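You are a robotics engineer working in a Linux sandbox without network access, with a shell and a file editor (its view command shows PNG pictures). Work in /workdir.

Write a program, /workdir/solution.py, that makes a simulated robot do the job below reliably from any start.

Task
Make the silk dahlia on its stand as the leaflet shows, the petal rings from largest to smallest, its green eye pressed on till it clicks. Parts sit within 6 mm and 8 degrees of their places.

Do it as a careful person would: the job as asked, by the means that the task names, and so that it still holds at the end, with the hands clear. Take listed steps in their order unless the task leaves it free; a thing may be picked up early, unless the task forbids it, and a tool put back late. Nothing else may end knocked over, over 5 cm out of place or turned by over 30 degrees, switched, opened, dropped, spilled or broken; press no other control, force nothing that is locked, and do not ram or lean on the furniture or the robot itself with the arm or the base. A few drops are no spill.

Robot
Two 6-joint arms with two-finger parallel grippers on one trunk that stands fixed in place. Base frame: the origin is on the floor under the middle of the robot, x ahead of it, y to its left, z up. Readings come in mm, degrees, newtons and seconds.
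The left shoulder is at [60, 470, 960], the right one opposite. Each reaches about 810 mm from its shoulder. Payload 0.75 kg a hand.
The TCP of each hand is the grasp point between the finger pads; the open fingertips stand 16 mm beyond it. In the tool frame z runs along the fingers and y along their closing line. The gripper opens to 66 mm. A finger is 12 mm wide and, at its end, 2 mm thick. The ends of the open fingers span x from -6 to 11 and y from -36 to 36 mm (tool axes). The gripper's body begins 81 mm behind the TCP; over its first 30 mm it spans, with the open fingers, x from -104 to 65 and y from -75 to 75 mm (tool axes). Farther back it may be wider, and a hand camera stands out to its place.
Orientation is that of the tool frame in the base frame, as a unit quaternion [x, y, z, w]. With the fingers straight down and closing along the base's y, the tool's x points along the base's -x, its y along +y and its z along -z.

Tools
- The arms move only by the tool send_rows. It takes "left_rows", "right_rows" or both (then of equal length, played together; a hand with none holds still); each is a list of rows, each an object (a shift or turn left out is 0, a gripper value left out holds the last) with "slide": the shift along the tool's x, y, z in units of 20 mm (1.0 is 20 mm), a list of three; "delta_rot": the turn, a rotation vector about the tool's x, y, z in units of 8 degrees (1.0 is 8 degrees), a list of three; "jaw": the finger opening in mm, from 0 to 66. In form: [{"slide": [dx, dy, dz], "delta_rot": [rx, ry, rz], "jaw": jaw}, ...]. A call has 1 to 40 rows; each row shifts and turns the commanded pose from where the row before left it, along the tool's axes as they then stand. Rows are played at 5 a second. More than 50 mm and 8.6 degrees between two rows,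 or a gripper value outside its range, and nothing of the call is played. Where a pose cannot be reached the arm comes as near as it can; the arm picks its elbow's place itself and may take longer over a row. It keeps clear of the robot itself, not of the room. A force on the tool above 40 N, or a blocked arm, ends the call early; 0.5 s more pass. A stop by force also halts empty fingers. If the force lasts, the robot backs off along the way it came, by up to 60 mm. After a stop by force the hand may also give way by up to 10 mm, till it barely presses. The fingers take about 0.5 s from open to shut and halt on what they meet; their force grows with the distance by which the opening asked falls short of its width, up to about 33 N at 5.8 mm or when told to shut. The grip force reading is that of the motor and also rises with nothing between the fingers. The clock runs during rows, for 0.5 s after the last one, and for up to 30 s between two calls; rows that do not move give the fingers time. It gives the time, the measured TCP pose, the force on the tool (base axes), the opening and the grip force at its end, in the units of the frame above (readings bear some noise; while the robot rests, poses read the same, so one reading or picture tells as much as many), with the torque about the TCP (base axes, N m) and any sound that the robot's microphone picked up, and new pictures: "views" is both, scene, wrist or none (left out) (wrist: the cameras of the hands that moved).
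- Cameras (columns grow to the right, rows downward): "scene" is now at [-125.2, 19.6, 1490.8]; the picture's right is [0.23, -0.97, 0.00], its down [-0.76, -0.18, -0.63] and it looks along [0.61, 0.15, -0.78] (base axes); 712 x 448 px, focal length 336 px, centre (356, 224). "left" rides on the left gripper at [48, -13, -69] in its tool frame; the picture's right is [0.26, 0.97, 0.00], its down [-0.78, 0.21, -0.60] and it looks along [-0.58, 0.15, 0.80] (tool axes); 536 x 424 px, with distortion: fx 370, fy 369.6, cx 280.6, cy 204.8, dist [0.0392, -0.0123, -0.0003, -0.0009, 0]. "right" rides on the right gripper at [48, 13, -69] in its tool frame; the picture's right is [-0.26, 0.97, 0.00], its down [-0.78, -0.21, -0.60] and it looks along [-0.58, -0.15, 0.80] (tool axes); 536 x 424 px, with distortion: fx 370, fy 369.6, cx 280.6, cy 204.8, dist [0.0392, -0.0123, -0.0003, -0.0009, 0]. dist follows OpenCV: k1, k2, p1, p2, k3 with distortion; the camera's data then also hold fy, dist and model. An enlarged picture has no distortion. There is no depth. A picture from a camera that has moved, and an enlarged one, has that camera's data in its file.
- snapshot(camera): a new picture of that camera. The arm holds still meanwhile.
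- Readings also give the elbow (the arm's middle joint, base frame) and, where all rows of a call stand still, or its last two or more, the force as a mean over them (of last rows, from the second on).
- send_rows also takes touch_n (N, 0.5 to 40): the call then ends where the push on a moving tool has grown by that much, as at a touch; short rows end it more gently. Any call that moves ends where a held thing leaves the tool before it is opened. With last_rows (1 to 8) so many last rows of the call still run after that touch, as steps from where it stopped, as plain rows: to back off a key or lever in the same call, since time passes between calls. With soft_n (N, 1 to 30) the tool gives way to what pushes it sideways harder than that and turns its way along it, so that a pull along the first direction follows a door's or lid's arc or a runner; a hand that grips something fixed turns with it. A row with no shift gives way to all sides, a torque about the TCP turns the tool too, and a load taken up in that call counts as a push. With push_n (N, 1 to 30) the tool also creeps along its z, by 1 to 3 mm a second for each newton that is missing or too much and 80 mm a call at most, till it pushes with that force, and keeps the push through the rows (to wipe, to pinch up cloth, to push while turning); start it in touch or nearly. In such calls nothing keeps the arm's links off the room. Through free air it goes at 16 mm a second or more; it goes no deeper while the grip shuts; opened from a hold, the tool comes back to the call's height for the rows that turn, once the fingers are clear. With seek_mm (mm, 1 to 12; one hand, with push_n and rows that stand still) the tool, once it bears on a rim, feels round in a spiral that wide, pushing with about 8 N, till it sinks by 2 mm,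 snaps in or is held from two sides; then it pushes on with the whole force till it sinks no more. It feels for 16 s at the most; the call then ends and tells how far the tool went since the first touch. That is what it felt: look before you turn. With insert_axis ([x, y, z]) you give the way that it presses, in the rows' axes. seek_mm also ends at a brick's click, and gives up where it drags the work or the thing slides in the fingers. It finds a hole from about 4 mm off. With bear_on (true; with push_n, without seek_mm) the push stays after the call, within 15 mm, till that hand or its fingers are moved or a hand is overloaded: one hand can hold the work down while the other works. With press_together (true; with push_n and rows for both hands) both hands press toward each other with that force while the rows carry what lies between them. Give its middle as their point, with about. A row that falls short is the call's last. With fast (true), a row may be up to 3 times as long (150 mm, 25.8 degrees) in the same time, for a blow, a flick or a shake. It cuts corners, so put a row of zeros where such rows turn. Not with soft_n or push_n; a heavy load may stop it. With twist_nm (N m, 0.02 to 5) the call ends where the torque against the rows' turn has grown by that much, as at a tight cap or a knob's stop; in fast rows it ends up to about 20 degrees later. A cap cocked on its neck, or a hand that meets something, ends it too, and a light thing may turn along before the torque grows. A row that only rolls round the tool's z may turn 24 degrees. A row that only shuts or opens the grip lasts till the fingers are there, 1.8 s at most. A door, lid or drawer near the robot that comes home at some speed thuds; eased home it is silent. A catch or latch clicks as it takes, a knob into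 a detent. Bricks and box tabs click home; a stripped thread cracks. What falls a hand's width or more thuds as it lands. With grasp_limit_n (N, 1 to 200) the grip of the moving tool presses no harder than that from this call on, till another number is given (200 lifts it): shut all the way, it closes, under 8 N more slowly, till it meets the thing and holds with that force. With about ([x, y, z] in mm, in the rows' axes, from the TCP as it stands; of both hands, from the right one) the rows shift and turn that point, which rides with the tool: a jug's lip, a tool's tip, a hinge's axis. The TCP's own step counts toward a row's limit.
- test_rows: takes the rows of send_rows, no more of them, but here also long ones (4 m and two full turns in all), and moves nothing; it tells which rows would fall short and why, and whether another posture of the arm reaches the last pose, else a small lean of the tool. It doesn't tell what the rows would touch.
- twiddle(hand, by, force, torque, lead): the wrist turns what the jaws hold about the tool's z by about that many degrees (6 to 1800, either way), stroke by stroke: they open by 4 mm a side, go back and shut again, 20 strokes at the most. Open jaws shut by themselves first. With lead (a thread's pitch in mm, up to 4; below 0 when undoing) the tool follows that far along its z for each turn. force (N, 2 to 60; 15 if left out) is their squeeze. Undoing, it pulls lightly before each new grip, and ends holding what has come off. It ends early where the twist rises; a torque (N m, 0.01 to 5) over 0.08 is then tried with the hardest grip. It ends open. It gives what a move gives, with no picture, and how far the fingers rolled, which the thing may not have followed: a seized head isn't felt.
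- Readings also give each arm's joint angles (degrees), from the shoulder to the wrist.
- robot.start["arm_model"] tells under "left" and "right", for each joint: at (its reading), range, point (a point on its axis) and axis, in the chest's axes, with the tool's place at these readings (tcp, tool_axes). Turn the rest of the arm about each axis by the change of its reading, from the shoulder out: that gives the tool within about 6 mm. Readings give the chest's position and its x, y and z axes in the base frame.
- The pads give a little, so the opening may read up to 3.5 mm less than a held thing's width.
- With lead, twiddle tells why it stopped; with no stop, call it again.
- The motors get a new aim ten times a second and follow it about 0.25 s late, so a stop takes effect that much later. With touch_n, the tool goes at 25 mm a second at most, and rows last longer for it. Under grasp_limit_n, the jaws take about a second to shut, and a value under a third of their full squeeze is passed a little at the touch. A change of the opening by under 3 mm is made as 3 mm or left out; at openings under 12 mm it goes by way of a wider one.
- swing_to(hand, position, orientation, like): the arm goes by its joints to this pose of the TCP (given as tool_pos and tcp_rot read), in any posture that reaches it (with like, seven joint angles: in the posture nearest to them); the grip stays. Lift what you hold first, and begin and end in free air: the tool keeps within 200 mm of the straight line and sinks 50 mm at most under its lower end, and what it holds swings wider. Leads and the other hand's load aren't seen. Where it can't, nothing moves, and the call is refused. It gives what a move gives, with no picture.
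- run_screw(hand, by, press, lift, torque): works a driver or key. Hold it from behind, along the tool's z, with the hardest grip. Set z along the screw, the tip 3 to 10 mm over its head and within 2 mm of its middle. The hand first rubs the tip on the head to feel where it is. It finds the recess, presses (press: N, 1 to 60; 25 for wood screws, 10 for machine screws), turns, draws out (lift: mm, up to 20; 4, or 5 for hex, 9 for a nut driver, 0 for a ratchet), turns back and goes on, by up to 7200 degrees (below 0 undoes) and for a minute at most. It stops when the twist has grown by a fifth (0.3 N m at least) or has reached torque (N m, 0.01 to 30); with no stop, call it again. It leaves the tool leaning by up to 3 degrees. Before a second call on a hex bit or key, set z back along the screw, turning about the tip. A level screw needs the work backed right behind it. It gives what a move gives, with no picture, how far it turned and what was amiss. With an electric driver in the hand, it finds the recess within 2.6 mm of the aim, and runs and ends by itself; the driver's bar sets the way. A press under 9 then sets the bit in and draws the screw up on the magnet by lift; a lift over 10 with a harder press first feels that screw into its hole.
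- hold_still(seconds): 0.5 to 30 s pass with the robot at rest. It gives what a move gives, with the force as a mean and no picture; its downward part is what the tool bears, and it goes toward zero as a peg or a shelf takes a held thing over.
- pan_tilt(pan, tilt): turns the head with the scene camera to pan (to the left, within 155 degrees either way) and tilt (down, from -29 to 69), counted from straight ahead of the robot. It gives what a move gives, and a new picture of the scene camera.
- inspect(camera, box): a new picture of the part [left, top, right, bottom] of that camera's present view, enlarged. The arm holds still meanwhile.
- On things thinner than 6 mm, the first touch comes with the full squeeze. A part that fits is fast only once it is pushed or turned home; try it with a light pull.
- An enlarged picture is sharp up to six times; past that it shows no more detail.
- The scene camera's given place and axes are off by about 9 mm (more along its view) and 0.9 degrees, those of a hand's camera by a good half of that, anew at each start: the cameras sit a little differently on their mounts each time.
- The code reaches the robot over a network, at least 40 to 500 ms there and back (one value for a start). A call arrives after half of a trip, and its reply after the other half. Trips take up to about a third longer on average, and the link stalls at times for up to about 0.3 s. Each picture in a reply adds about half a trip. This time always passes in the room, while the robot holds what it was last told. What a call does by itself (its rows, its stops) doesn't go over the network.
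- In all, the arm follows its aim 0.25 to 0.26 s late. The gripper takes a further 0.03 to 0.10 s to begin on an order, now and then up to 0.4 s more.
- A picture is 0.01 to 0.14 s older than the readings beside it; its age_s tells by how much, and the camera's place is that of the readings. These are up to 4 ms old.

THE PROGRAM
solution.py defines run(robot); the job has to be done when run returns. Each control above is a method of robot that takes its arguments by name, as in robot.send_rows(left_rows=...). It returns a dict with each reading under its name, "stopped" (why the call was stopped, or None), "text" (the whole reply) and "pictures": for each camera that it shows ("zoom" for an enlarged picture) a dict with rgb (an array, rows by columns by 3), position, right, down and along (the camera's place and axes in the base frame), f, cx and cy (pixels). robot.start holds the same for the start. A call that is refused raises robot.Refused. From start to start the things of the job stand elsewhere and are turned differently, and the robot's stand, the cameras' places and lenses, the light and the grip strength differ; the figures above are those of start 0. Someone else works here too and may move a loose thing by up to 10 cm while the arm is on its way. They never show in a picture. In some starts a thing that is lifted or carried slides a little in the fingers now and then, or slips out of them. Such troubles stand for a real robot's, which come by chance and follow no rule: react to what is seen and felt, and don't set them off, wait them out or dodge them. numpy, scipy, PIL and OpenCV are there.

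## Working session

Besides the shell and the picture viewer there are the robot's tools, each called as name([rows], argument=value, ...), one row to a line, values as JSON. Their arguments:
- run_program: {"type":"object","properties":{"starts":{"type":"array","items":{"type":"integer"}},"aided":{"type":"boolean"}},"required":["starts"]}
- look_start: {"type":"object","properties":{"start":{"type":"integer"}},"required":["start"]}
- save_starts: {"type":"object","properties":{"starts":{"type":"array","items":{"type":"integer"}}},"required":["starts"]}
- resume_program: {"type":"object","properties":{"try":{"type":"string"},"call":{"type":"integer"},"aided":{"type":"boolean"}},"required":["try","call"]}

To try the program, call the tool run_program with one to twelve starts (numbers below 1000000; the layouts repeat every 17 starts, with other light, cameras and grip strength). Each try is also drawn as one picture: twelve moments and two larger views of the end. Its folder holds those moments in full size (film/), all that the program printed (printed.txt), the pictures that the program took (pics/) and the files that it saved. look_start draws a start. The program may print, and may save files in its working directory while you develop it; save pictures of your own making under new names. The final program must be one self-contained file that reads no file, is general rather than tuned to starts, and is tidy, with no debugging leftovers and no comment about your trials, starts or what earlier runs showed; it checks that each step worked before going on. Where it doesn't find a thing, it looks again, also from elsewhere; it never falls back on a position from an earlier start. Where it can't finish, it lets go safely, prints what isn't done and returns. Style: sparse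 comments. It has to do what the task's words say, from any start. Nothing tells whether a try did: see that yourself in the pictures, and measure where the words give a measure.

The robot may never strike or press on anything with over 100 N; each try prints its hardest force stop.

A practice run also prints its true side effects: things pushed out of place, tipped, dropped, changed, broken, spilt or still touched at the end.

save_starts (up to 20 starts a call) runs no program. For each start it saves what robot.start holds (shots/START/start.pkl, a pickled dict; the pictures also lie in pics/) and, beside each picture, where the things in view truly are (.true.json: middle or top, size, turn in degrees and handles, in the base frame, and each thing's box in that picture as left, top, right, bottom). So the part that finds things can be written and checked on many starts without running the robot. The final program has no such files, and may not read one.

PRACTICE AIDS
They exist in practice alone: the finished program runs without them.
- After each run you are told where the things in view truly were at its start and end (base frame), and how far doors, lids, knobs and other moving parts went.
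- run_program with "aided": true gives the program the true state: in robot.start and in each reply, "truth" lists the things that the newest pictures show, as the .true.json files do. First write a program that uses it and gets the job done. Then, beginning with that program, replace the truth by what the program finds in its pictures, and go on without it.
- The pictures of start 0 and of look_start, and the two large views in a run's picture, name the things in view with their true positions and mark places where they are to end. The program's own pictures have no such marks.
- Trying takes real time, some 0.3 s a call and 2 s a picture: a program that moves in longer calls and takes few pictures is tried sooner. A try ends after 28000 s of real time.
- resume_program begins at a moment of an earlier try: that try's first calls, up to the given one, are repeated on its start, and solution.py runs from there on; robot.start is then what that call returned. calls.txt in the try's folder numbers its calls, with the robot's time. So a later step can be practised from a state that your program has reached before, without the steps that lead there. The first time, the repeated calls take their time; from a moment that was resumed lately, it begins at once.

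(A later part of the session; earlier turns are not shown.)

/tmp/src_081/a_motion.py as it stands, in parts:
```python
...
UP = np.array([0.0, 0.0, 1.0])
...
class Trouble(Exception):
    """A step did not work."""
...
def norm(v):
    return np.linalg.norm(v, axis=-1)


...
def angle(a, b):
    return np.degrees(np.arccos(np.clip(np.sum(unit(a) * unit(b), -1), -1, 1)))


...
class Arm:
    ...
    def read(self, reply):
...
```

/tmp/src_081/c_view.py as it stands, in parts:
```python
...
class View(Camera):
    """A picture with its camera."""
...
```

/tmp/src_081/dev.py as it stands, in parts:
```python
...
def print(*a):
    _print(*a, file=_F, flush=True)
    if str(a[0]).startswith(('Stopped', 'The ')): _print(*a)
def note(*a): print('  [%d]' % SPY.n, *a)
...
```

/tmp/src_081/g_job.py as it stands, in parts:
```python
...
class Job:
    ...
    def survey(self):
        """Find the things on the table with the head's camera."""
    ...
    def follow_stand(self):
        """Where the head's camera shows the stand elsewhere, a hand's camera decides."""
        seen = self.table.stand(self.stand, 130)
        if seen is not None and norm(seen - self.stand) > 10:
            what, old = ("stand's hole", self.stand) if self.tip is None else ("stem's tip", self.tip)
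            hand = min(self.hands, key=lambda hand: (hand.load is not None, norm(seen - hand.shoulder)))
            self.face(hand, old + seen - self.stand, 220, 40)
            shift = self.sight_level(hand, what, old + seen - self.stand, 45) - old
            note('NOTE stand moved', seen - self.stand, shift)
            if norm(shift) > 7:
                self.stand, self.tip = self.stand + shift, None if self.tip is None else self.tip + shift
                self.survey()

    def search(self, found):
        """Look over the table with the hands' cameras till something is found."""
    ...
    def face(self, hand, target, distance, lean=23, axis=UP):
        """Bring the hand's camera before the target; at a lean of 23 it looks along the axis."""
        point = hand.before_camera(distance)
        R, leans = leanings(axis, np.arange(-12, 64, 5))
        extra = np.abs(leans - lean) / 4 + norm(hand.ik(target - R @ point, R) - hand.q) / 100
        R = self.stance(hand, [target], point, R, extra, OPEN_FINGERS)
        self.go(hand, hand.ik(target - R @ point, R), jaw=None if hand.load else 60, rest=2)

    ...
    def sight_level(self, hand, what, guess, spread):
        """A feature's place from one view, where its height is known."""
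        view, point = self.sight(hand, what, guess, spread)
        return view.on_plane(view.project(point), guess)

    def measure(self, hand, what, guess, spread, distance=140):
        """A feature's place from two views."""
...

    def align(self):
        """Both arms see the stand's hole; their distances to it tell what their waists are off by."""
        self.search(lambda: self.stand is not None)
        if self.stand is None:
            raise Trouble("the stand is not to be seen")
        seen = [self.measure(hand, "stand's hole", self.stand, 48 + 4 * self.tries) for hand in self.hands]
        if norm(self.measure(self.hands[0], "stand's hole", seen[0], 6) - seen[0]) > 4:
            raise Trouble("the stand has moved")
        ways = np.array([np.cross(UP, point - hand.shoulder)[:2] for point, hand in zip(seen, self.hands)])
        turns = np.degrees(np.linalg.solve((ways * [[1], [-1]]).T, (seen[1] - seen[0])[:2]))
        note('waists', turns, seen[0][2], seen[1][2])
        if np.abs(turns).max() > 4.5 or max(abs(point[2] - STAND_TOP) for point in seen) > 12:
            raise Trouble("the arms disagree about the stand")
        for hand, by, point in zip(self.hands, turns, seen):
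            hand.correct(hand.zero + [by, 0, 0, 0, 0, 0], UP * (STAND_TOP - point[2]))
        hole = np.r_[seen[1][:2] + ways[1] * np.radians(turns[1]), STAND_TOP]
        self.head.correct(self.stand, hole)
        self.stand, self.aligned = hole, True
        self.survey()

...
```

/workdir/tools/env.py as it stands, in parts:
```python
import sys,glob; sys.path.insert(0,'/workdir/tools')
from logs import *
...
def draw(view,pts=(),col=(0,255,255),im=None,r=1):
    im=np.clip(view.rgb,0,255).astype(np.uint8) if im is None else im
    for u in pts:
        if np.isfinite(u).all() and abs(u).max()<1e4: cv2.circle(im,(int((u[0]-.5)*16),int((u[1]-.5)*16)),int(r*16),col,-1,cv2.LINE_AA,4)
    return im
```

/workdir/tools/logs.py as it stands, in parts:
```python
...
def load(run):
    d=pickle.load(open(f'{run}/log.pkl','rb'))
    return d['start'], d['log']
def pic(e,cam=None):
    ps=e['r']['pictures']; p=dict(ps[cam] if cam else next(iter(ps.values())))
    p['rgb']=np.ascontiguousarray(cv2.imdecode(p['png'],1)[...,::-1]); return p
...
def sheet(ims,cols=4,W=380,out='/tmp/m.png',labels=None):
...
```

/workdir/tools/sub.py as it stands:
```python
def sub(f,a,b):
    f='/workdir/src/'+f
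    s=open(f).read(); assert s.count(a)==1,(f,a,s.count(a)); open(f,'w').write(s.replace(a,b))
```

```bash
cd /workdir && cat runs/084_start219/notes.txt | cut -c1-200 | head -70; cat src/f_table.py
```

```text
== survey []
== calibrate ['left']
  [47] calibrated left 124 mm ring 11 [ 0.    0.11 -0.2   0.12  1.49  1.46] scatter 0.18
tip left [ 3.51  0.39 16.58] 0.5887096774193549
== calibrate ['right']
  [88] calibrated right 62 mm ring 11 [-0.    0.11 -0.03  0.22 -0.28  2.61] scatter 0.30
tip right [ 3.11 -0.41 17.3 ] 0.5357142857142857
== align []
  [98]    sight stand's hole [356.3  116.52 780.88] share 0.68
  [100]    sight stand's hole [356.36 116.35 781.48] share 0.74
  [104]    sight stand's hole [359.9  117.35 776.81] share 0.74
  [106]    sight stand's hole [360.1  117.04 776.58] share 0.64
  [111]    sight stand's hole [356.54 116.53 780.08] share 0.64
  [111] waists [0.3  0.19] 781.0211354856054 777.4247921216006
  [125] SURVEY stem [ 559.73 -255.57  926.  ] [ 525.85 -214.17  926.  ]
  [125] SURVEY first leaf collar [ 521.52 -142.35  766.  ] [ 491.29 -103.35  766.  ]
  [125] SURVEY second leaf collar [ 586.84 -141.38  766.  ] [ 554.67 -100.43  766.  ]
  [125] SURVEY calyx [437.47 -78.38 760.  ] [411.02 -43.11 760.  ]
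  [125] SURVEY 124 mm ring [517.22 424.41 757.  ] [487.8  459.19 757.  ]
  [125] SURVEY 110 mm ring [353.68 324.89 757.  ] [327.75 356.41 757.  ]
  [125] SURVEY 96 mm ring [316.43 484.29 757.  ] [290.14 518.42 757.  ]
  [125] SURVEY 82 mm ring [522.63 280.8  757.  ] [493.22 314.03 757.  ]
  [125] SURVEY 62 mm ring [362.02 -72.58 757.  ] [338.14 -39.6  757.  ]
  [125] SURVEY 48 mm ring [ 389.32 -292.04  757.  ] [ 366.03 -252.26  757.  ]
  [125] SURVEY stamen crown [ 487.43 -257.27  757.  ] [ 459.06 -215.2   757.  ]
  [125] SURVEY eye [ 385.69 -222.05  762.  ] [ 362.22 -184.88  762.  ]
== set_stem []
  [128]    sight stem's tip [ 542.75 -227.16  934.79] share 0.63
  [128] TROUBLE the stem's tip is not where it was expected
  [152]    sight stand's hole [338.26 163.34 780.  ] share 0.00
  [152] TROUBLE the stand's hole is not where it was expected
  [176]    sight stand's hole [338.26 163.34 780.  ] share 0.00
  [176] TROUBLE the stand's hole is not where it was expected
  [200]    sight stand's hole [338.26 163.33 780.  ] share 0.00
  [200] TROUBLE the stand's hole is not where it was expected
  [224]    sight stand's hole [338.27 163.33 780.  ] share 0.00
  [224] TROUBLE the stand's hole is not where it was expected
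  [248]    sight stand's hole [338.26 163.33 780.  ] share 0.00
  [248] TROUBLE the stand's hole is not where it was expected
  [272]    sight stand's hole [338.27 163.34 780.  ] share 0.00
  [272] TROUBLE the stand's hole is not where it was expected
  [296]    sight stand's hole [338.27 163.33 780.  ] share 0.00
  [296] TROUBLE the stand's hole is not where it was expected
  [320]    sight stand's hole [338.26 163.34 780.  ] share 0.00
  [320] TROUBLE the stand's hole is not where it was expected
  [344]    sight stand's hole [338.26 163.34 780.  ] share 0.00
  [344] TROUBLE the stand's hole is not where it was expected
  [368]    sight stand's hole [338.28 163.34 780.  ] share 0.00
  [368] TROUBLE the stand's hole is not where it was expected
  [392]    sight stand's hole [338.26 163.33 780.  ] share 0.00
  [392] TROUBLE the stand's hole is not where it was expected
Stopped, as the stand's hole is not where it was expected. Not in place: stem, first leaf collar, second leaf collar, calyx, 124 mm ring, 110 mm ring, 96 mm ring, 82 mm ring, 62 mm ring, 48 mm ring, s
END calls 400 cpu 120
rss 531


PINE = np.array([170, 142, 106])
LEAFLET = ((-205, 0), (205, 0)), ((-200, 95), (200, 95)), ((-210, 0), (-210, 130)), ((210, 0), (210, 130))


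def blurred(image, width):
    return cv2.GaussianBlur(image.astype(np.float32), (0, 0), width, borderType=cv2.BORDER_REPLICATE)


def room(mask):
    """The distance from each pixel to the nearest one outside the mask."""
    return cv2.distanceTransform(mask.astype(np.uint8), cv2.DIST_L2, 5)


def peaks(score, least, apart):
    """Pixels of the score's peaks, the highest first."""
    rows, columns = np.nonzero((score > least) & (score == ndimage.maximum_filter(score, apart)))
    found = []
    for k in np.argsort(-score[rows, columns])[:200]:
        if all(norm(pixel - [columns[k], rows[k]]) > apart / 2 for pixel in found):
            found.append(np.array([columns[k], rows[k]], float))
    return found


def match(image, shape, reach, turns, step=2):
    """How much more of the image lies inside shape(u, v) than round it, and at which turn most so."""
    small = cv2.resize(image.astype(np.float32), None, fx=1 / step, fy=1 / step, interpolation=cv2.INTER_AREA)
    y, x = np.mgrid[-reach // step:reach // step + 1, -reach // step:reach // step + 1] * step
    scores = []
    for c, s, _ in heading(turns):
        inside, outside = shape(x * c + y * s, y * c - x * s)
        scores.append(cv2.filter2D(small, -1, np.float32(inside / inside.sum() - outside / outside.sum())))
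    size, best = image.shape[::-1], np.float32(turns)[np.argmax(scores, 0)]
    return cv2.resize(np.max(scores, 0), size), cv2.resize(best, size, interpolation=cv2.INTER_NEAREST)


def collar_shape(u, v):
    leaves = np.hypot((np.abs(u) - 34) / 27, v / 15)
    return (leaves < 0.9) | (np.hypot(u, v) < 6), (leaves > 1.2) & (leaves < 1.5) & (np.abs(u) > 10)


def rod_shape(u, v):
    return (np.abs(u) < 88) & (np.abs(v) < 2.5), (np.abs(u) < 88) & (np.abs(np.abs(v) - 11) < 3)


class Table(View):
    """Pictures from one place, joined to a view straight down with a pixel to the millimetre of the table."""

    def __init__(self, views):
        eye, corner = views[0].eye, np.array(AREA)[::-1, 0]
        Camera.__init__(self, eye, [[0, 1, 0], [1, 0, 0], -UP], eye[2] - TABLE, eye[1::-1] - corner, np.ptp(AREA, 1)[::-1])
        self.pixels = np.dstack(np.indices(self.size[::-1])[::-1]) + 0.5
        self.points = self.place(self.pixels, TABLE)
        total, weights = 0.0, 1e-6
        for view in views:
            pixels = view.project(self.points)
            weight = np.clip(np.minimum(pixels, view.size - pixels).min(-1), 0, 20) * (view.depth(self.points) > 0)
            total, weights = total + view.colours(pixels) * weight[..., None], weights + weight
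        self.open = weights > 2
        rgb = total / weights[..., None]
        self.rgb = blurred(rgb * PINE / np.median(rgb[self.open], 0), 0.7)
        hue, self.saturation, self.value = cv2.split(cv2.cvtColor(self.rgb / 255, cv2.COLOR_RGB2HSV))
        self.hue = (hue + 90) % 360 - 90

    def place(self, pixels, z):
        return self.on_plane(pixels, UP * z)

    def coloured(self, low, high, saturation):
        return self.open & (self.hue > low) & (self.hue < high) & (self.saturation > saturation)

    def outline(self, points):
        mask = np.zeros(self.open.shape, np.uint8)
        return cv2.fillConvexPoly(mask, cv2.convexHull(self.project(points).astype(np.int32)), 1) > 0

    def covered(self, posts):
        """What lies in or behind these posts."""
        mask = np.zeros(self.open.shape, bool)
        for x, y, radius, top in posts:
            mask |= self.outline(np.vstack([circle([x, y, z], UP, radius) for z in (TABLE, min(top, self.eye[2] - 60))]))
        return mask

    def top(self):
        """What lies behind the table's front edge."""
        wood = blurred(self.coloured(20, 55, 0.2) & (self.value > 0.36), 4) > 0.8
        right, left = np.median(wood.argmax(0).reshape(2, -1), 1)
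        return self.pixels[..., 1] > right + (left - right) * (2 * self.pixels[..., 0] / self.size[0] - 0.5) + 12

    def leaflet(self):
        """Posts along the leaflet, which leans back by 30 degrees; found by its edges and its lowest rule."""
        field, best = edge_field(self, 0.25), (0.1, [])
        feet = np.stack(np.meshgrid(np.arange(590, 850, 4), np.arange(-240, 241, 4), TABLE), -1).reshape(-1, 1, 3)
        for back, size in itertools.product(heading(np.arange(-18, 19, 2)), (0.97, 1, 1.03)):
            sheet, scores = np.array([np.cross(UP, back), back / 2 + UP * 0.866]) * size, []
            for line in LEAFLET:
                pixels = self.project(feet + np.linspace(*line, 24) @ sheet)
                dx, dy = unit(pixels[:, -1] - pixels[:, 0]).T
                found = cv2.remap(field, np.float32(pixels / 4 - 0.5), None, cv2.INTER_LINEAR).mean(1)
                scores.append(np.maximum(found[:, 0] * (dy * dy - dx * dx) - found[:, 1] * 2 * dx * dy, 0.03))
            score = np.exp(np.log(scores).mean(0))
            if score.max() > best[0]:
                best = score.max(), feet[np.argmax(score)] + back * 58 + sheet[0] * np.arange(-180, 181, 20)[:, None]
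        return [(x, y, 66, 1005) for x, y, _ in best[1]]

    def stand(self, guess, spread):
        """The middle of the stand's top."""
        def is_grey(view, top, axis):
            columns, rows = np.clip(view.project(circle(top, axis, 42)), 0, view.size - 1).astype(int).T
            return np.percentile(self.saturation[rows, columns], 20) < 0.2

        top, _, share = find_shape(self, guess, [UP], rim_lines, 2, spread, is_grey, 0.1, 20)
        return self.place(self.project(top), STAND_TOP) if share > 0.3 else None

    def rods(self):
        """What is green, and what of that is thin."""
        green = self.coloured(52, 150, 0.25)
        return green, green & (room(room(green) < 5) > 7)

    def standing_stem(self):
        """The stem's tip."""
        green, thin = self.rods()
        heights = np.arange(-KNOB - 10, 11, 2)
        tips = self.place(self.pixels[thin][::2], BOARD + STEM_LENGTH)
        pixels = np.moveaxis(self.project(tips[:, None] + UP * heights[:, None]) - 0.5, -1, 0)[::-1]
        green, thin = (ndimage.map_coordinates(np.float32(room(~mask) < 3), pixels, order=0) for mask in (green, thin))
        score = (green @ (heights < 0) + thin @ np.where((heights > -KNOB) & (heights < 0), 1, -2)) / len(heights) / 2
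        return tips[np.argmax(score)] if score.max(initial=0) > 0.5 else None

    def lying_stem(self):
        """The stem's middle."""
        found = peaks(match(self.rods()[1], rod_shape, 90, np.arange(0, 180, 2.0))[0], 0.35, 100)
        return self.place(found[0], BOARD) if found else None

    def greens(self, collars, posts):
        """Pixels that may be leaf collars, and those that may be the calyx."""
        green, found = self.coloured(76, 150, 0.25) & ~self.covered(posts), []
        green = room(room(green) < 4) <= 4
        for _ in range(collars):
            score, turns = match(green, collar_shape, 80, np.arange(0, 180, 10.0))
            for pixel in peaks(score, 0.55, 60)[:1]:
                c, s, _ = heading(turns[int(pixel[1]), int(pixel[0])])
                offsets = self.pixels - pixel
                green &= np.hypot((offsets @ [c, s] / 68) ** 2, (offsets @ [-s, c] / 25) ** 2) > 1
                found.append(pixel)
        rest = peaks(blurred(green, 12), 0.07, 45)
        return found + rest[::-1], rest

    def pinks(self):
        """The middle, width and thickest place of each pink patch; patches that touch are parted at their neck."""
        pink = ndimage.binary_fill_holes(self.coloured(-60, 10, 0.2))
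        depth, labels = blurred(room(pink), 4), ndimage.label(pink)[0]
        seeds = np.array(peaks(depth, 7, 51)).reshape(-1, 2)
        cells = tuple(seeds.astype(int).T[::-1])
        found = []
        for k, label in enumerate(labels[cells]):
            pixels = self.pixels[labels == label]
            pixels = pixels[np.argmin(norm(pixels[:, None] - seeds) - depth[cells] + 1e4 * (labels[cells] != label), 1) == k]
            if len(pixels) > 300:
                points = self.place(cv2.convexHull(np.float32(pixels))[:, 0], BOARD + 18)
                points = across(points, unit(points.mean(0) - self.eye))
                found.append((pixels.mean(0), norm(points[:, None] - points).max(), seeds[k]))
        return found

    def creams(self, posts):
        """The cream ring hardly differs from the table but by the edges of its petals."""
        white = self.open & (self.saturation < 0.22) & (self.value > 0.8)
        plain = (self.coloured(12, 55, 0) & (self.saturation < 0.62) | white) & ~self.covered(posts)
        light = np.log(self.value + 0.05)
        gy, gx = np.gradient(light - blurred(light, 2.5))
        strength = np.hypot(gx, gy) + 1e-6
        weight = np.clip(strength / 0.012 - 0.6, 0, 1) * (room(plain) > 7) * (self.value > 0.9 * blurred(self.value, 14))
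        xx, xy, yy = (blurred(weight * a * b / strength ** 2, 11) for a, b in ((gx, gx), (gx, gy), (gy, gy)))
        score = xx + yy - np.hypot(xx - yy, 2 * xy)
        return peaks(score, 0.14, 50)[:3]

    def find(self, parts, posts):
        """Places at which each part may lie, the likeliest first; the posts are things that could pass for one."""
        collars, calyxes = self.greens(sum(part.colour == "leaf" for part in parts), posts)
        pixels = {"leaf": collars, "green": calyxes, "cream": self.creams(posts),
                  "yellow": peaks(blurred(self.coloured(30, 52, 0.68), 8), 0.15, 40),
                  "lime": peaks(blurred(room(self.coloured(52, 78, 0.5)) > 2.5, 5), 0.15, 30)}
        found = {part: pixels.get(part.colour, []) for part in parts}
        rings, pinks = [part for part in parts if part.colour == "pink"], self.pinks()
        misfit = np.array([width for _, width, _ in pinks]) - 0.965 * np.array([ring.size for ring in rings])[:, None]
        refused = [[sum(norm(self.project(place) - pixel) < 25 for place in ring.too_small) for pixel, _, _ in pinks]
                   for ring in rings]
        cost = np.minimum(misfit ** 2, 200 + np.abs(misfit)) + 500 * np.reshape(refused, misfit.shape)
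        for ring, pink in zip(*linear_sum_assignment(cost)):
            if misfit[ring, pink] > -30:
                middle, _, thickest = pinks[pink]
                found[rings[ring]] = [middle if misfit[ring, pink] < 10 else thickest]
        return {part: [np.r_[self.place(pixel, BOARD + (part.length + part.rim) * 0.6)[:2], BOARD + part.length]
                       for pixel in found[part]] for part in parts}

    def free_spots(self, hands, radius, things, posts):
        """Bare places on the table, first those well within these hands' reach and with room to work."""
        light = blurred(self.rgb[..., 1], 5)
        bare = (self.coloured(30, 64, 0.08) | self.open & (light > 0.95 * light.max())) & ~self.covered(things)
        bare &= (np.abs(self.rgb[..., 1] - light) < 0.15 * light) & (light > 0.75 * ndimage.grey_closing(light, (1, 331)))
        gap = room(np.pad(blurred(bare, 1.5) > 0.5, 1))[1:-1, 1:-1] - radius
        reach = np.max([np.abs(norm(self.points[..., :2] - hand.shoulder[:2]) - 470) for hand in hands], 0)
        cost = np.maximum(35 - gap, 0) * 10 + reach + 10 * np.maximum(reach - 190, 0)
        room_round = np.minimum(gap_to(self.points, posts), self.points[..., 1] - AREA[1][0] - 20)
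        cost += 200 * (self.points[..., 0] < 340) + np.maximum(140 - room_round, 0)
        return self.points[::25, ::25].reshape(-1, 3)[np.argsort(cost[::25, ::25].ravel())[:150]]
```

```bash
cd /workdir && cat src/a_motion.py src/b_plan.py; cat tools/sub.py; grep -l "stand moved\|stand has moved" runs/*/notes.txt | tail -20
```

```text
import contextlib
import copy
import itertools

import cv2
import numpy as np
from scipy import ndimage
from scipy.optimize import least_squares, linear_sum_assignment
from scipy.spatial.transform import Rotation

UP = np.array([0.0, 0.0, 1.0])
HANDS = ("left", "right")


class Trouble(Exception):
    """A step did not work."""


def unit(v):
    v = np.asarray(v, float)
    return v / np.linalg.norm(v, axis=-1, keepdims=True)


def norm(v):
    return np.linalg.norm(v, axis=-1)


def turn(vector):
    return Rotation.from_rotvec(vector, degrees=True).as_matrix()


def turn_of(matrix):
    return Rotation.from_matrix(matrix).as_rotvec(degrees=True)


def angle(a, b):
    return np.degrees(np.arccos(np.clip(np.sum(unit(a) * unit(b), -1), -1, 1)))


def turn_onto(a, b):
    axis = np.cross(a, b)
    return turn(unit(axis) * angle(a, b)) if norm(axis) > 1e-9 else np.eye(3)


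def heading(degrees):
    a = np.radians(degrees)
    return np.stack([np.cos(a), np.sin(a), np.zeros_like(a)], -1)


def across(v, axis):
    return v - np.sum(v * axis, -1, keepdims=True) * axis


def cross_axes(axis):
    u = unit(np.cross(axis, [0, 1, 0] if abs(axis[1]) < 0.9 else [1, 0, 0]))
    return u, np.cross(axis, u)


def leaning(axis, toward, lean):
    """Tool axes with the fingers leaning off -axis and the hand camera on top."""
    toward = unit(across(toward, axis))
    c, s = np.cos(np.radians(lean)), np.sin(np.radians(lean))
    x, z = toward * c + axis * s, toward * s - axis * c
    return np.stack([x, np.cross(z, x), z], -1)


def leanings(axis, leans):
    """Tool axes for these leans toward all sides, and the lean of each."""
    sides = circle(0, axis, 1, 72)
    return np.array([leaning(axis, toward, lean) for lean in leans for toward in sides]), np.repeat(leans, len(sides))


def lean_of(axis):
    """The lean of the fingers against an axis that is given in the tool's frame."""
    return np.degrees(np.arctan2(axis[0], -axis[2]))


class Arm:
    """Kinematics, and moves that allow for the sag and friction of the joints."""

    LOW = np.array([-170, -100, 24, -168, -100, -170.0])  # a nearly straight elbow could bend the wrong way
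    HIGH = np.array([170, 67, 170, 168, 120, 170.0])

    def __init__(self, robot, hand):
        self.robot, self.hand = robot, hand
        model = robot.start["arm_model"][hand]
        points = np.array(model["point"]) + robot.start["chest position"]
        tcp = np.array(model["tcp"]) + robot.start["chest position"]
        self.shoulder = points[1]
        self.links = norm(np.diff([points[1], points[3], points[5], tcp], axis=0))
        self.crook = np.degrees(np.arctan2(60, 300))
        self.signs = np.array([-1, 1, 1, -1, 1, -1] if hand == "left" else [1] * 6)
        self.side = 1 if hand == "left" else -1
        self.zero, self.aim, self.bias, self.offset = np.zeros(6), np.zeros(6), np.zeros(3), np.zeros(3)
        self.read(robot.start)
        self.fix, self.way, self.heard_click = np.zeros((6, 2)), np.zeros(6), False
        self.aim = self.q + self.slack(self.q)[0]
        self.doubt = np.tile(np.diag([0.3, 0.15]) ** 2, (6, 1, 1))

    def read(self, reply):
        name = self.hand + "_"
        self.reply = reply
        self.width = reply[name + "gripper_width"]
        self.force = np.array(reply[name + "contact_force"], float)
        self.motors = np.array(reply[name + "joint angles"])[[0, 1, 3, 4, 5, 6]] * self.signs
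        self.told = np.array(reply[name + "tool_pos"], float), Rotation.from_quat(reply[name + "tcp_rot"]).as_matrix()
        self.locate(self.told[0] + self.bias, self.told[1])

    def locate(self, p, R):
        """The true pose from one that the motors give."""
        self.motors = self.ik(p + self.offset, R, self.motors)
        self.correct(self.zero)

    def correct(self, zero, shift=0.0):
        """Set the joints' offsets, and shift the whole arm."""
        self.aim, self.zero = self.aim + zero - self.zero, zero
        self.shoulder, self.offset = self.shoulder + shift, self.offset + shift
        self.q = self.motors + self.zero
        self.p, self.R = self.fk(self.q)

    def chain(self, q):
        """Elbow, wrist, TCP and tool axes."""
        q = np.asarray(q, float)
        out = heading(q[..., 0])
        upper, fore = np.radians(q[..., 1:2] + self.crook), np.radians(q[..., 1:2] + q[..., 2:3])
        elbow = self.shoulder + self.links[0] * (out * np.sin(upper) + UP * np.cos(upper))
        wrist = elbow + self.links[1] * (out * np.sin(fore) + UP * np.cos(fore))
        R = self.forearm(q[..., 0], q[..., 1] + q[..., 2])
        R = R @ Rotation.from_euler("ZYZ", q[..., 3:], degrees=True).as_matrix()
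        return elbow, wrist, wrist + self.links[2] * R[..., 2], R

    @staticmethod
    def forearm(waist, slope):
        return Rotation.from_euler("ZY", np.stack([waist, slope], -1), degrees=True).as_matrix()

    def fk(self, q):
        return self.chain(q)[2:]

    def ik(self, p, R, near=None):
        """Joint angles, elbow up; out of reach the elbow comes out straight."""
        a, b, c = self.links
        w = p - c * R[..., 2] - self.shoulder
        far = np.minimum(norm(w), a + b - 1e-6)
        waist = np.degrees(np.arctan2(w[..., 1], w[..., 0]))
        slope = np.degrees(np.arctan2(norm(w[..., :2]), w[..., 2]))
        upper = slope - np.degrees(np.arccos(np.clip((a * a + far * far - b * b) / (2 * a * far), -1, 1)))
        fore = slope + np.degrees(np.arccos(np.clip((b * b + far * far - a * a) / (2 * b * far), -1, 1)))
        M = np.swapaxes(self.forearm(waist, fore), -1, -2) @ R
        wrist = np.degrees([np.arctan2(M[..., 1, 2], M[..., 0, 2]), np.arccos(np.clip(M[..., 2, 2], -1, 1)),
                            np.arctan2(M[..., 2, 1], -M[..., 2, 0])])
        q = np.stack([waist, upper - self.crook, fore - upper + self.crook, *wrist], -1)
        if near is None:
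            return q
        both = np.array([q, q * [1, 1, 1, 1, -1, 1] + [0, 0, 0, 180, 0, 180]])
        both = near + (both - near + 180) % 360 - 180
        return both[np.argmin(norm(both - near))]

    def margin(self, q):
        return np.minimum(q - self.zero - self.LOW, self.HIGH - q + self.zero).min(-1)

    def slack(self, q):
        """Sag and half the friction band of each joint, in degrees of command."""
        load = norm((self.chain(q)[1] - self.shoulder)[:2]) / 420
        sag = np.array([0, -load, -0.5 * np.sin(np.radians(q[1] + q[2])), 0, -0.05, 0])
        band = np.array([0.12, 0.35 + 0.38 * load, 0.43, 0.2, 0.2, 0.22])
        return sag + self.fix[:, 0], np.maximum(band + self.fix[:, 1], 0.03)

    def rows(self, start, goal):
        """The fewest rows from one aim to another, and the aim after each."""
        count = int(np.abs(goal - start).max() / 12)
        while True:
            count += 1
            aims = np.linspace(start, goal, count + 1)
            p, R = self.fk(aims - self.zero)
            slides = np.einsum("nji,nj->ni", R[:-1], np.diff(p, axis=0))
            turns = turn_of(np.swapaxes(R[:-1], 1, 2) @ R[1:])
            if norm(slides).max() < 46 and norm(turns).max() < 8.3:
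                return [({"slide": (slide / 20).tolist(), "delta_rot": (spin / 8).tolist()}, aim)
                        for slide, spin, aim in zip(slides, turns, aims[1:])]

    def send(self, aims, jaw=None, rest=1, **options):
        aims = [self.aim, *aims]
        steps = [step for pair in zip(aims, aims[1:]) for step in self.rows(*pair)] + [({}, aims[-1]) for _ in range(rest)]
        if jaw is not None:
            steps[0][0]["jaw"] = float(np.clip(jaw, 0, 66))
        for first in range(0, len(steps), 40):
            rows, aims = zip(*steps[first:first + 40])
            self.read(self.robot.send_rows(**{self.hand + "_rows": list(rows)}, **options))
            self.aim = aims[-1]
            self.heard_click |= any(word in str(self.reply.get("heard")) for word in ("snap", "click"))
            if self.reply["stopped"] or "out of reach" in self.reply["text"]:
                self.aim, self.way = self.q, np.zeros(6)
                self.doubt[:, 0, 0] += 1
                raise Trouble(self.reply["stopped"] or "the arm fell short of a pose")

    def follow(self, path, jaw=None, **options):
        """Go through joint angles; each joint's command leads by its friction."""
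        start, path = self.q, np.array(path)
        ways = np.diff(np.vstack([start, path]), axis=0)
        ways = np.clip(ways * len(path) / [0.03, 0.03, 0.04, 0.1, 0.1, 0.1], -1, 1)
        aims = []
        for q, way in zip([start, *path], [ways[0], *ways]):
            sag, band = self.slack(q)
            aims.append(q + sag + band * way)
        self.way = ways[-1]
        self.send(aims, jaw, **options)
        self.learn(path[-1] - self.q, ways[-1], norm(path[-1] - start))

    def learn(self, short, way, travel):
        """Update each joint's sag and friction; a stretched arm tells little about them."""
        bend = np.sin(np.radians(np.clip(1.5 * (self.q[2] - self.crook), 3, 90)))
        noise = np.array([0.1, 0.1 / bend, 0.18 / bend, 0.4, 0.3 / bend, 0.4]) ** 2
        for j in range(6):
            self.doubt[j] += np.diag([0.03 ** 2 + min(0.008 * travel, 0.3) ** 2, 0.01 ** 2])
            if abs(way[j]) == 1:
                h = np.array([1, way[j]])
                gain = self.doubt[j] @ h / (h @ self.doubt[j] @ h + noise[j])
                self.fix[j] += gain * np.clip(short[j], -2, 2)
                self.doubt[j] -= np.outer(gain, h @ self.doubt[j])

    def line(self, p, R, step):
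        spin = turn_of(R @ self.R.T)
        count = int(max(norm(p - self.p) / step, norm(spin) / 6)) + 1
        path = [self.q]
        for s in np.arange(1, count + 1) / count:
            path.append(self.ik(self.p + (p - self.p) * s, turn(spin * s) @ self.R, path[-1]))
        return np.array(path[1:])

    def move(self, p, R=None, step=20, **options):
        path = self.line(np.asarray(p, float), self.R if R is None else R, step)
        if self.margin(path).min() < min(self.margin(self.q), 0) - 3.5:
            raise Trouble("a pose is out of reach")
        self.follow(path, **options)

    def rise(self, height):
        """Go straight up, and inward as far as the arm's length calls for."""
        goals = self.p + UP * height - heading(self.q[0]) * np.linspace(0, 2 * height, 15)[:, None]
        self.move(goals[np.argmax(np.minimum(self.ik(goals, self.R)[:, 2], 28))], step=10)

    def creep(self, goal, point, way=-UP, within=0.4):
        """A short step of a point of the tool: onward with the arm, sideways with the wrist, whose friction is least."""
        miss = goal - self.at(point)
        p, R = self.fk(self.q + 0.01 * np.eye(6)[3:5])
        step = np.linalg.solve(np.vstack([(p + R @ point - self.at(point)) / 0.01, way]).T, miss)
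        if norm(across(miss, way)) < within:
            step = np.array([0, 0, miss @ way])
        p, R = self.fk(self.aim)
        aim = self.ik(p + way * max(step[2], 0), R, self.aim)
        aim[3:5] += 0.8 * step[:2]
        turning = np.where(np.abs(aim - self.aim) > 0.06, np.sign(aim - self.aim), self.way)
        aim[3:5] += 0.125 * (turning - self.way)[3:5] * step[:2].any()
        self.way = turning
        self.send(np.linspace(self.aim, aim, int(norm(miss) / 4) + 2)[1:])

    def lower(self, goal, point, heights, way=-UP, within=0.4):
        """Creep through these heights over the goal; False if something blocks the way."""
        for height in heights:
            self.creep(goal - way * height, point, way, within)
            if self.force[2] > 6.5:
                return False
        return True

    def hover(self, goal, point, height, within, way=-UP):
        for _ in range(8):
            if self.aside(goal, point, way) > within:
                self.creep(goal - way * height, point, way)

    def reach_for(self, goal, point, clear, way):
        """Line up at a clear height and creep to the goal; gives by how much the point stays short."""
        self.lower(goal, point, [clear + 4, clear + 1], way)
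        self.hover(goal, point, clear, 0.9, way)
        free = self.lower(goal, point, np.linspace(clear, 0, int(clear / 3.5) + 2)[1:], way, 0.7)
        for _ in range(4):
            if free and ((goal - self.at(point)) @ way > 0.7 or self.aside(goal, point, way) > 1.2):
                free = self.lower(goal, point, [0], way, 0.7)
        return (goal - self.at(point)) @ way

    def sink(self, goal, point, depth):
        """Go down past the goal in small steps; False if the load lands there."""
        for _ in range(9):
            height = (self.at(point) - goal)[2]
            if height < -depth or not self.lower(goal, point, [height - 2.5], within=0.9 if height > 1 else 5):
                break
        return (self.at(point) - goal)[2] < -depth

    def unload(self):
        """Take the push off the tool, so that it doesn't jump when it comes free."""
        if self.force[2] > 4:
            self.follow([self.q])

    def aside(self, goal, point, way=-UP):
        return norm(across(goal - self.at(point), way))

    def at(self, point):
        return self.p + self.R @ point

    def arc(self, start, goal):
        count = int(max(norm(self.fk(goal)[0] - self.fk(start)[0]) / 35, np.abs(goal - start).max() / 7)) + 1
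        return np.linspace(start, goal, count + 1)[1:]

    def swing(self, q):
        p, R = self.fk(q - self.zero)
        self.read(self.robot.swing_to(hand=self.hand, position=p.tolist(),
                                      orientation=Rotation.from_matrix(R).as_quat().tolist(),
                                      like=np.insert(q * self.signs, 2, 0).tolist()))
        self.aim, self.way = np.array(q, float), np.zeros(6)

    def grip(self, jaw, **options):
        self.send([], jaw, rest=2, **options)


TABLE = 740.0
BOARD, STAND_TOP = TABLE + 8, TABLE + 40
AREA = (200, 1000), (-650, 660)
PARK = np.array([0, -35, 115, 0, 90, 0.0])
# The hand as balls in tool axes: x, y, z, radius.
HAND_BALLS = np.array(
    [(0, s * y, z, r) for s in (-1, 1) for y, z, r in ((20, -25, 19), (24, -52, 28), (28, -90, 28), (58, -90, 26))]
    + [(52, 0, -76, 27), (-84, 12, -112, 26), (-84, -12, -112, 26), (-50, 0, -115, 24), (0, 0, -92, 30),
       (0, 0, -130, 38), (0, 0, -165, 38), (0, 0, -200, 42)], float)
OPEN_FINGERS = np.array([(0, 0, 8, 8), (0, -32, 8, 9), (0, 32, 8, 9), (0, -38, -15, 14), (0, 38, -15, 14)], float)
NOTHING = np.zeros((0, 4))


def gap_to(points, posts):
    """Distance from points to upright posts (x, y, radius, top); below zero inside."""
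    gap = np.full(points.shape[:-1], np.inf)
    for x, y, radius, top in posts:
        aside, above = norm(points[..., :2] - [x, y]) - radius, points[..., 2] - top
        gap = np.minimum(gap, np.hypot(np.maximum(aside, 0), np.maximum(above, 0)) + np.minimum(np.maximum(aside, above), 0))
    return gap


def body(arm, q, load):
    """Centres and radii of the balls that make up the forearm, the hand and its load."""
    elbow, wrist, tcp, R = arm.chain(np.atleast_2d(q))
    balls = np.vstack([HAND_BALLS, load])
    hand = tcp[:, None] + np.einsum("nij,kj->nki", R, balls[:, :3])
    links = wrist[:, None] + (elbow - wrist)[:, None] * np.linspace(0.15, 1, 6)[:, None]
    return np.concatenate([hand, links], 1), np.r_[balls[:, 3], [38] * 6]


def shadow(hand):
    """An arm as posts for the other one to keep off."""
    points, radii = body(hand, hand.q, hand.load_balls())
    return [(x, y, radius + 10, z + radius + 10) for (x, y, z), radius in zip(points[0], radii)]


def clearance(arm, q, posts, load):
    """Least gap between the arm with its load and the table, the wall, the robot's platform or the posts."""
    points, radii = body(arm, q, load)
    x, y, z = np.moveaxis(points, -1, 0)
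    platform = np.hypot(np.maximum(x - 180, 0), np.maximum(z - 836, 0))
    gap = np.min([z - BOARD, y - AREA[1][0], platform, gap_to(points, [*posts, (*arm.shoulder[:2], 75, 1000)])], 0)
    return (gap - radii).min(1)


def rate_poses(arm, p, R, posts, load):
    """Joint angles and a cost for each pose; the cost is infinite where it can't be used."""
    q = arm.ik(p, R)
    gap, margin = clearance(arm, q, posts, load), arm.margin(q)
    cost = (np.maximum(25 - gap, 0) / 8) ** 2 + (np.maximum(14 - margin, 0) / 5) ** 2
    cost += (np.maximum(32 - q[:, 4], 0) / 7) ** 2 + (q[:, 3] / 70) ** 2
    return q, np.where((gap > 3) & (margin > 0) & (q[:, 4] > 12), cost, np.inf)


def route(arm, goal, posts, load):
    """A path of joint angles to the goal that keeps off the posts, by lifting the hand or else by tucking the arm in."""
    def lifted(q, height):
        p, R = arm.fk(q)
        path = [q]
        for z in np.arange(p[2] + 30, height + 30, 30):
            for pull in (0, 15, 30, 60):
                spot = np.r_[p[:2], min(z, height)] - heading(q[0]) * pull
                step = arm.ik(spot, R, path[-1])
                if arm.margin(step) > 0 and step[2] > min(q[2], 28):
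                    p = spot
                    path.append(step)
                    break
        return path

    ends = arm.fk(np.array([arm.q, goal]))[0]
    tight = clearance(arm, [arm.q, goal], posts, load)
    best = None
    for tuck, height in itertools.product((0, 0.3, 0.7), (0, 830, 880, 930, 970, 1000, 1030, 1060, 1100, 1150)):
        rise, fall = lifted(arm.q, height), lifted(goal, height)[::-1]
        turns = [q + tuck * (PARK - q) * [0, 1, 1, 0, 0, 0] for q in (rise[-1], fall[0]) if tuck]
        corners = [rise[-1], *turns, fall[0]]
        path = np.array([*rise[1:], *(q for pair in zip(corners, corners[1:]) for q in arm.arc(*pair)), *fall[1:]])
        dense = np.linspace(np.vstack([arm.q, path[:-1]]), path, 4)[1:].reshape(-1, 6)
        tcp = arm.fk(dense)[0]
        away = norm(tcp[:, None, :2] - ends[:, :2])
        spare = clearance(arm, dense, posts, load) - np.minimum((tight + 0.5 * away).min(1) - 4, 25)
        spare = min(spare.min(), (tcp[:, 2] - np.minimum((ends[:, 2] + away).min(1) - 5, 825)).min())
        if best is None or spare > best[0] + 1:
            best = spare, path
        if spare >= 0:
            break
    return best[1]
def sub(f,a,b):
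    f='/workdir/src/'+f
    s=open(f).read(); assert s.count(a)==1,(f,a,s.count(a)); open(f,'w').write(s.replace(a,b))
runs/042_start58/notes.txt
runs/043_start53/notes.txt
runs/044_start75/notes.txt
runs/051_start119/notes.txt
runs/060_start119/notes.txt
runs/060_start126/notes.txt
runs/060_start128/notes.txt
runs/061_start132/notes.txt
runs/061_start137/notes.txt
runs/062_start140/notes.txt
runs/062_start141/notes.txt
runs/064_start160/notes.txt
runs/065_start165/notes.txt
runs/068_start171/notes.txt
runs/069_start179/notes.txt
runs/069_start180/notes.txt
runs/069_start184/notes.txt
runs/074_start188/notes.txt
runs/074_start194/notes.txt
runs/077_start200/notes.txt
```

```bash
cd /workdir && cp -r src /tmp/src_083 && cat > /tmp/e.py <<'EOF'
import sys; sys.path.insert(0,'/workdir/tools')
from sub import sub
sub('g_job.py','''    def align(self):
        """Both arms see the stand's hole; their distances to it tell what their waists are off by."""
        self.search(lambda: self.stand is not None)
        if self.stand is None:
            raise Trouble("the stand is not to be seen")
        seen = [self.measure(hand, "stand's hole", self.stand, 48 + 4 * self.tries) for hand in self.hands]
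        if norm(self.measure(self.hands[0], "stand's hole", seen[0], 6) - seen[0]) > 4:
            raise Trouble("the stand has moved")
''','''    def need_stand(self):
        self.search(lambda: self.stand is not None)
        if self.stand is None:
            raise Trouble("the stand is not to be seen")
        return self.stand

    def align(self):
        """Both arms see the stand's hole; their distances to it tell what their waists are off by."""
        before = self.need_stand()
        seen = [self.measure(hand, "stand's hole", before, 48 + 4 * self.tries) for hand in self.hands]
        self.survey()
        note('stand again', self.need_stand() - before)
        if norm(self.need_stand() - before) > 4:
            raise Trouble("the stand has moved")
''')
sub('g_job.py','''            self.face(hand, old + seen - self.stand, 220, 40)
            shift = self.sight_level(hand, what, old + seen - self.stand, 45) - old
            note('NOTE stand moved', seen - self.stand, shift)
''','''            guess = old + (seen - self.stand) * (self.tries % 3 != 0)
            self.face(hand, guess, 220, 40)
            shift = self.sight_level(hand, what, guess, 45) - old
            note('NOTE stand moved', seen - self.stand, shift)
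''')
EOF
python3 /tmp/e.py; cat > /tmp/leaf.py <<'EOF'
exec(open('/workdir/tools/env.py').read())
D=[]
for run in sorted(glob.glob('runs/084_*')):
    s,L=load(run)
    for e in L:
        if 'leaf' in e:
            kind,eye,axes,top,axis,p,R,tip,width,est=e['leaf']
            t=[x for x in e['r']['truth'] if 'collar' in x['name']]
            if not t: continue
            t=min(t,key=lambda x:norm(np.array(x['centre'])-top+9*axis))
            v=View(pic(e)); v.eye,v.axes=eye,axes
            D.append(dict(run=run[-3:],n=e['n'],kind=kind,view=v,top=top,axis=axis,p=p,R=R,tip=tip,width=width,est=est,t=t))
pickle.dump([{**d,'view':d['view'].__dict__} for d in D],open('/tmp/leaf.pkl','wb'))
for d in D:
    y=np.degrees(np.arctan2(d['est'][1],d['est'][0]))
    print(d['run'],d['n'],d['kind'],'tilt %.0f'%angle(d['axis'],UP),'yaw',d['t']['yaw'],'err %.1f'%((y-d['t']['yaw']+90)%180-90), end=' | ')
H=[d for d in D if d['kind']=='held' and d['top'][2]>940]
sheet([draw(d['view']) for d in H[::2]][:16],4,350,labels=[d['run']+' %d'%d['n'] for d in H[::2]][:16])
EOF
python3 /tmp/leaf.py
```

```text
220 198 loose tilt 0 yaw -90.0 err -0.0 | 220 210 held tilt 0 yaw -90.0 err 0.1 | 220 213 held tilt 1 yaw -90.0 err 0.3 | 220 216 held tilt 0 yaw -11.0 err -0.0 | 220 223 held tilt 1 yaw -11.0 err -0.2 | 220 241 loose tilt 0 yaw -11.0 err -1.0 | 220 251 loose tilt 0 yaw -74.0 err 0.0 | 220 267 held tilt 1 yaw -74.0 err 0.1 | 220 270 held tilt 0 yaw -74.0 err 0.1 | 220 273 held tilt 0 yaw -13.0 err 0.1 | 220 280 held tilt 1 yaw -13.0 err -0.4 | 221 251 loose tilt 0 yaw 178.0 err 0.0 | 221 263 held tilt 2 yaw 178.0 err -0.1 | 221 266 held tilt 2 yaw 178.0 err 0.1 | 221 269 held tilt 1 yaw 145.0 err -0.6 | 221 276 held tilt 0 yaw 144.0 err 0.2 | 221 296 loose tilt 0 yaw 144.0 err 1.0 | 221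 306 loose tilt 0 yaw -90.0 err -0.0 | 221 320 held tilt 1 yaw -90.0 err -0.1 | 221 323 held tilt 1 yaw -90.0 err 0.2 | 221 326 held tilt 0 yaw -36.0 err 0.7 | 221 333 held tilt 0 yaw -36.0 err 0.6 | 222 198 loose tilt 0 yaw -90.0 err -1.0 | 222 212 held tilt 0 yaw -91.0 err -0.0 | 222 215 held tilt 0 yaw -91.0 err -0.2 | 222 218 held tilt 0 yaw -125.0 err -0.4 | 222 225 held tilt 0 yaw -126.0 err 0.1 | 222 243 loose tilt 0 yaw -126.0 err 0.0 | 222 253 loose tilt 0 yaw -90.0 err -1.0 | 222 265 held tilt 0 yaw -90.0 err -1.0 | 222 268 held tilt 0 yaw -91.0 err -0.3 | 222 272 held tilt 0 yaw 55.0 err -0.6 | 222 279 held tilt 1 yaw 55.0 err -0.9 | 223 200 loose tilt 14 yaw -73.0 err 0.5 | 223 213 held tilt 12 yaw -72.0 err -0.5 | 223 216 held tilt 11 yaw -72.0 err -0.6 | 223 219 held tilt 1 yaw -34.0 err -0.0 | 223 226 held tilt 1 yaw -34.0 err 0.2 | 223 244 loose tilt 0 yaw -34.0 err 1.0 | 223 254 loose tilt 0 yaw -76.0 err 0.0 | 223 268 held tilt 0 yaw -77.0 err 1.1 | 223 271 held tilt 0 yaw -77.0 err 1.1 | 223 274 held tilt 0 yaw -32.0 err 0.6 | 223 281 held tilt 0 yaw -33.0 err 1.1 | 224 230 loose tilt 0 yaw -85.0 err 0.0 | 224 245 held tilt 1 yaw -85.0 err 0.0 | 224 248 held tilt 1 yaw -86.0 err 1.0 | 224 251 held tilt 0 yaw 128.0 err 2.4 | 224 258 held tilt 1 yaw 128.0 err 2.3 | 224 275 loose tilt 0 yaw 128.0 err 0.0 | 224 285 loose tilt 0 yaw 76.0 err 0.0 | 224 299 held tilt 1 yaw 76.0 err 0.2 | 224 302 held tilt 0 yaw 76.0 err 0.2 | 224 305 held tilt 0 yaw 127.0 err 0.6 | 224 312 held tilt 1 yaw 126.0 err 0.9 | 225 205 loose tilt 0 yaw -51.0 err 1.0 | 225 220 held tilt 1 yaw -48.0 err -2.1 | 225 223 held tilt 1 yaw -48.0 err -2.1 | 225 226 held tilt 0 yaw 157.0 err -2.1 | 225 233 held tilt 0 yaw 157.0 err -2.1 | 225 256 held tilt 1 yaw 157.0 err -2.1 | 225 263 held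 tilt 1 yaw 156.0 err -1.3 | 225 282 loose tilt 0 yaw 156.0 err 1.0 | 225 293 loose tilt 6 yaw 121.0 err 0.7 | 225 305 held tilt 6 yaw 114.0 err 7.7 | 225 308 held tilt 6 yaw 114.0 err 7.7 | 225 311 held tilt 0 yaw 149.0 err 8.0 | 225 318 held tilt 1 yaw 149.0 err 8.1 | 226 225 loose tilt 0 yaw -89.0 err 1.0 | 226 238 held tilt 0 yaw -89.0 err 1.0 | 226 241 held tilt 0 yaw -88.0 err -0.1 | 226 245 held tilt 1 yaw 65.0 err -3.3 | 226 252 held tilt 1 yaw 65.0 err -3.5 | 226 278 loose tilt 0 yaw 65.0 err -0.0 | 226 288 loose tilt 0 yaw -89.0 err 1.0 | 226 301 held tilt 0 yaw -88.0 err -0.0 | 226 304 held tilt 1 yaw -88.0 err -0.4 | 226 308 held tilt 1 yaw 69.0 err -2.5 | 226 315 held tilt 0 yaw 70.0 err -3.1 | 
```

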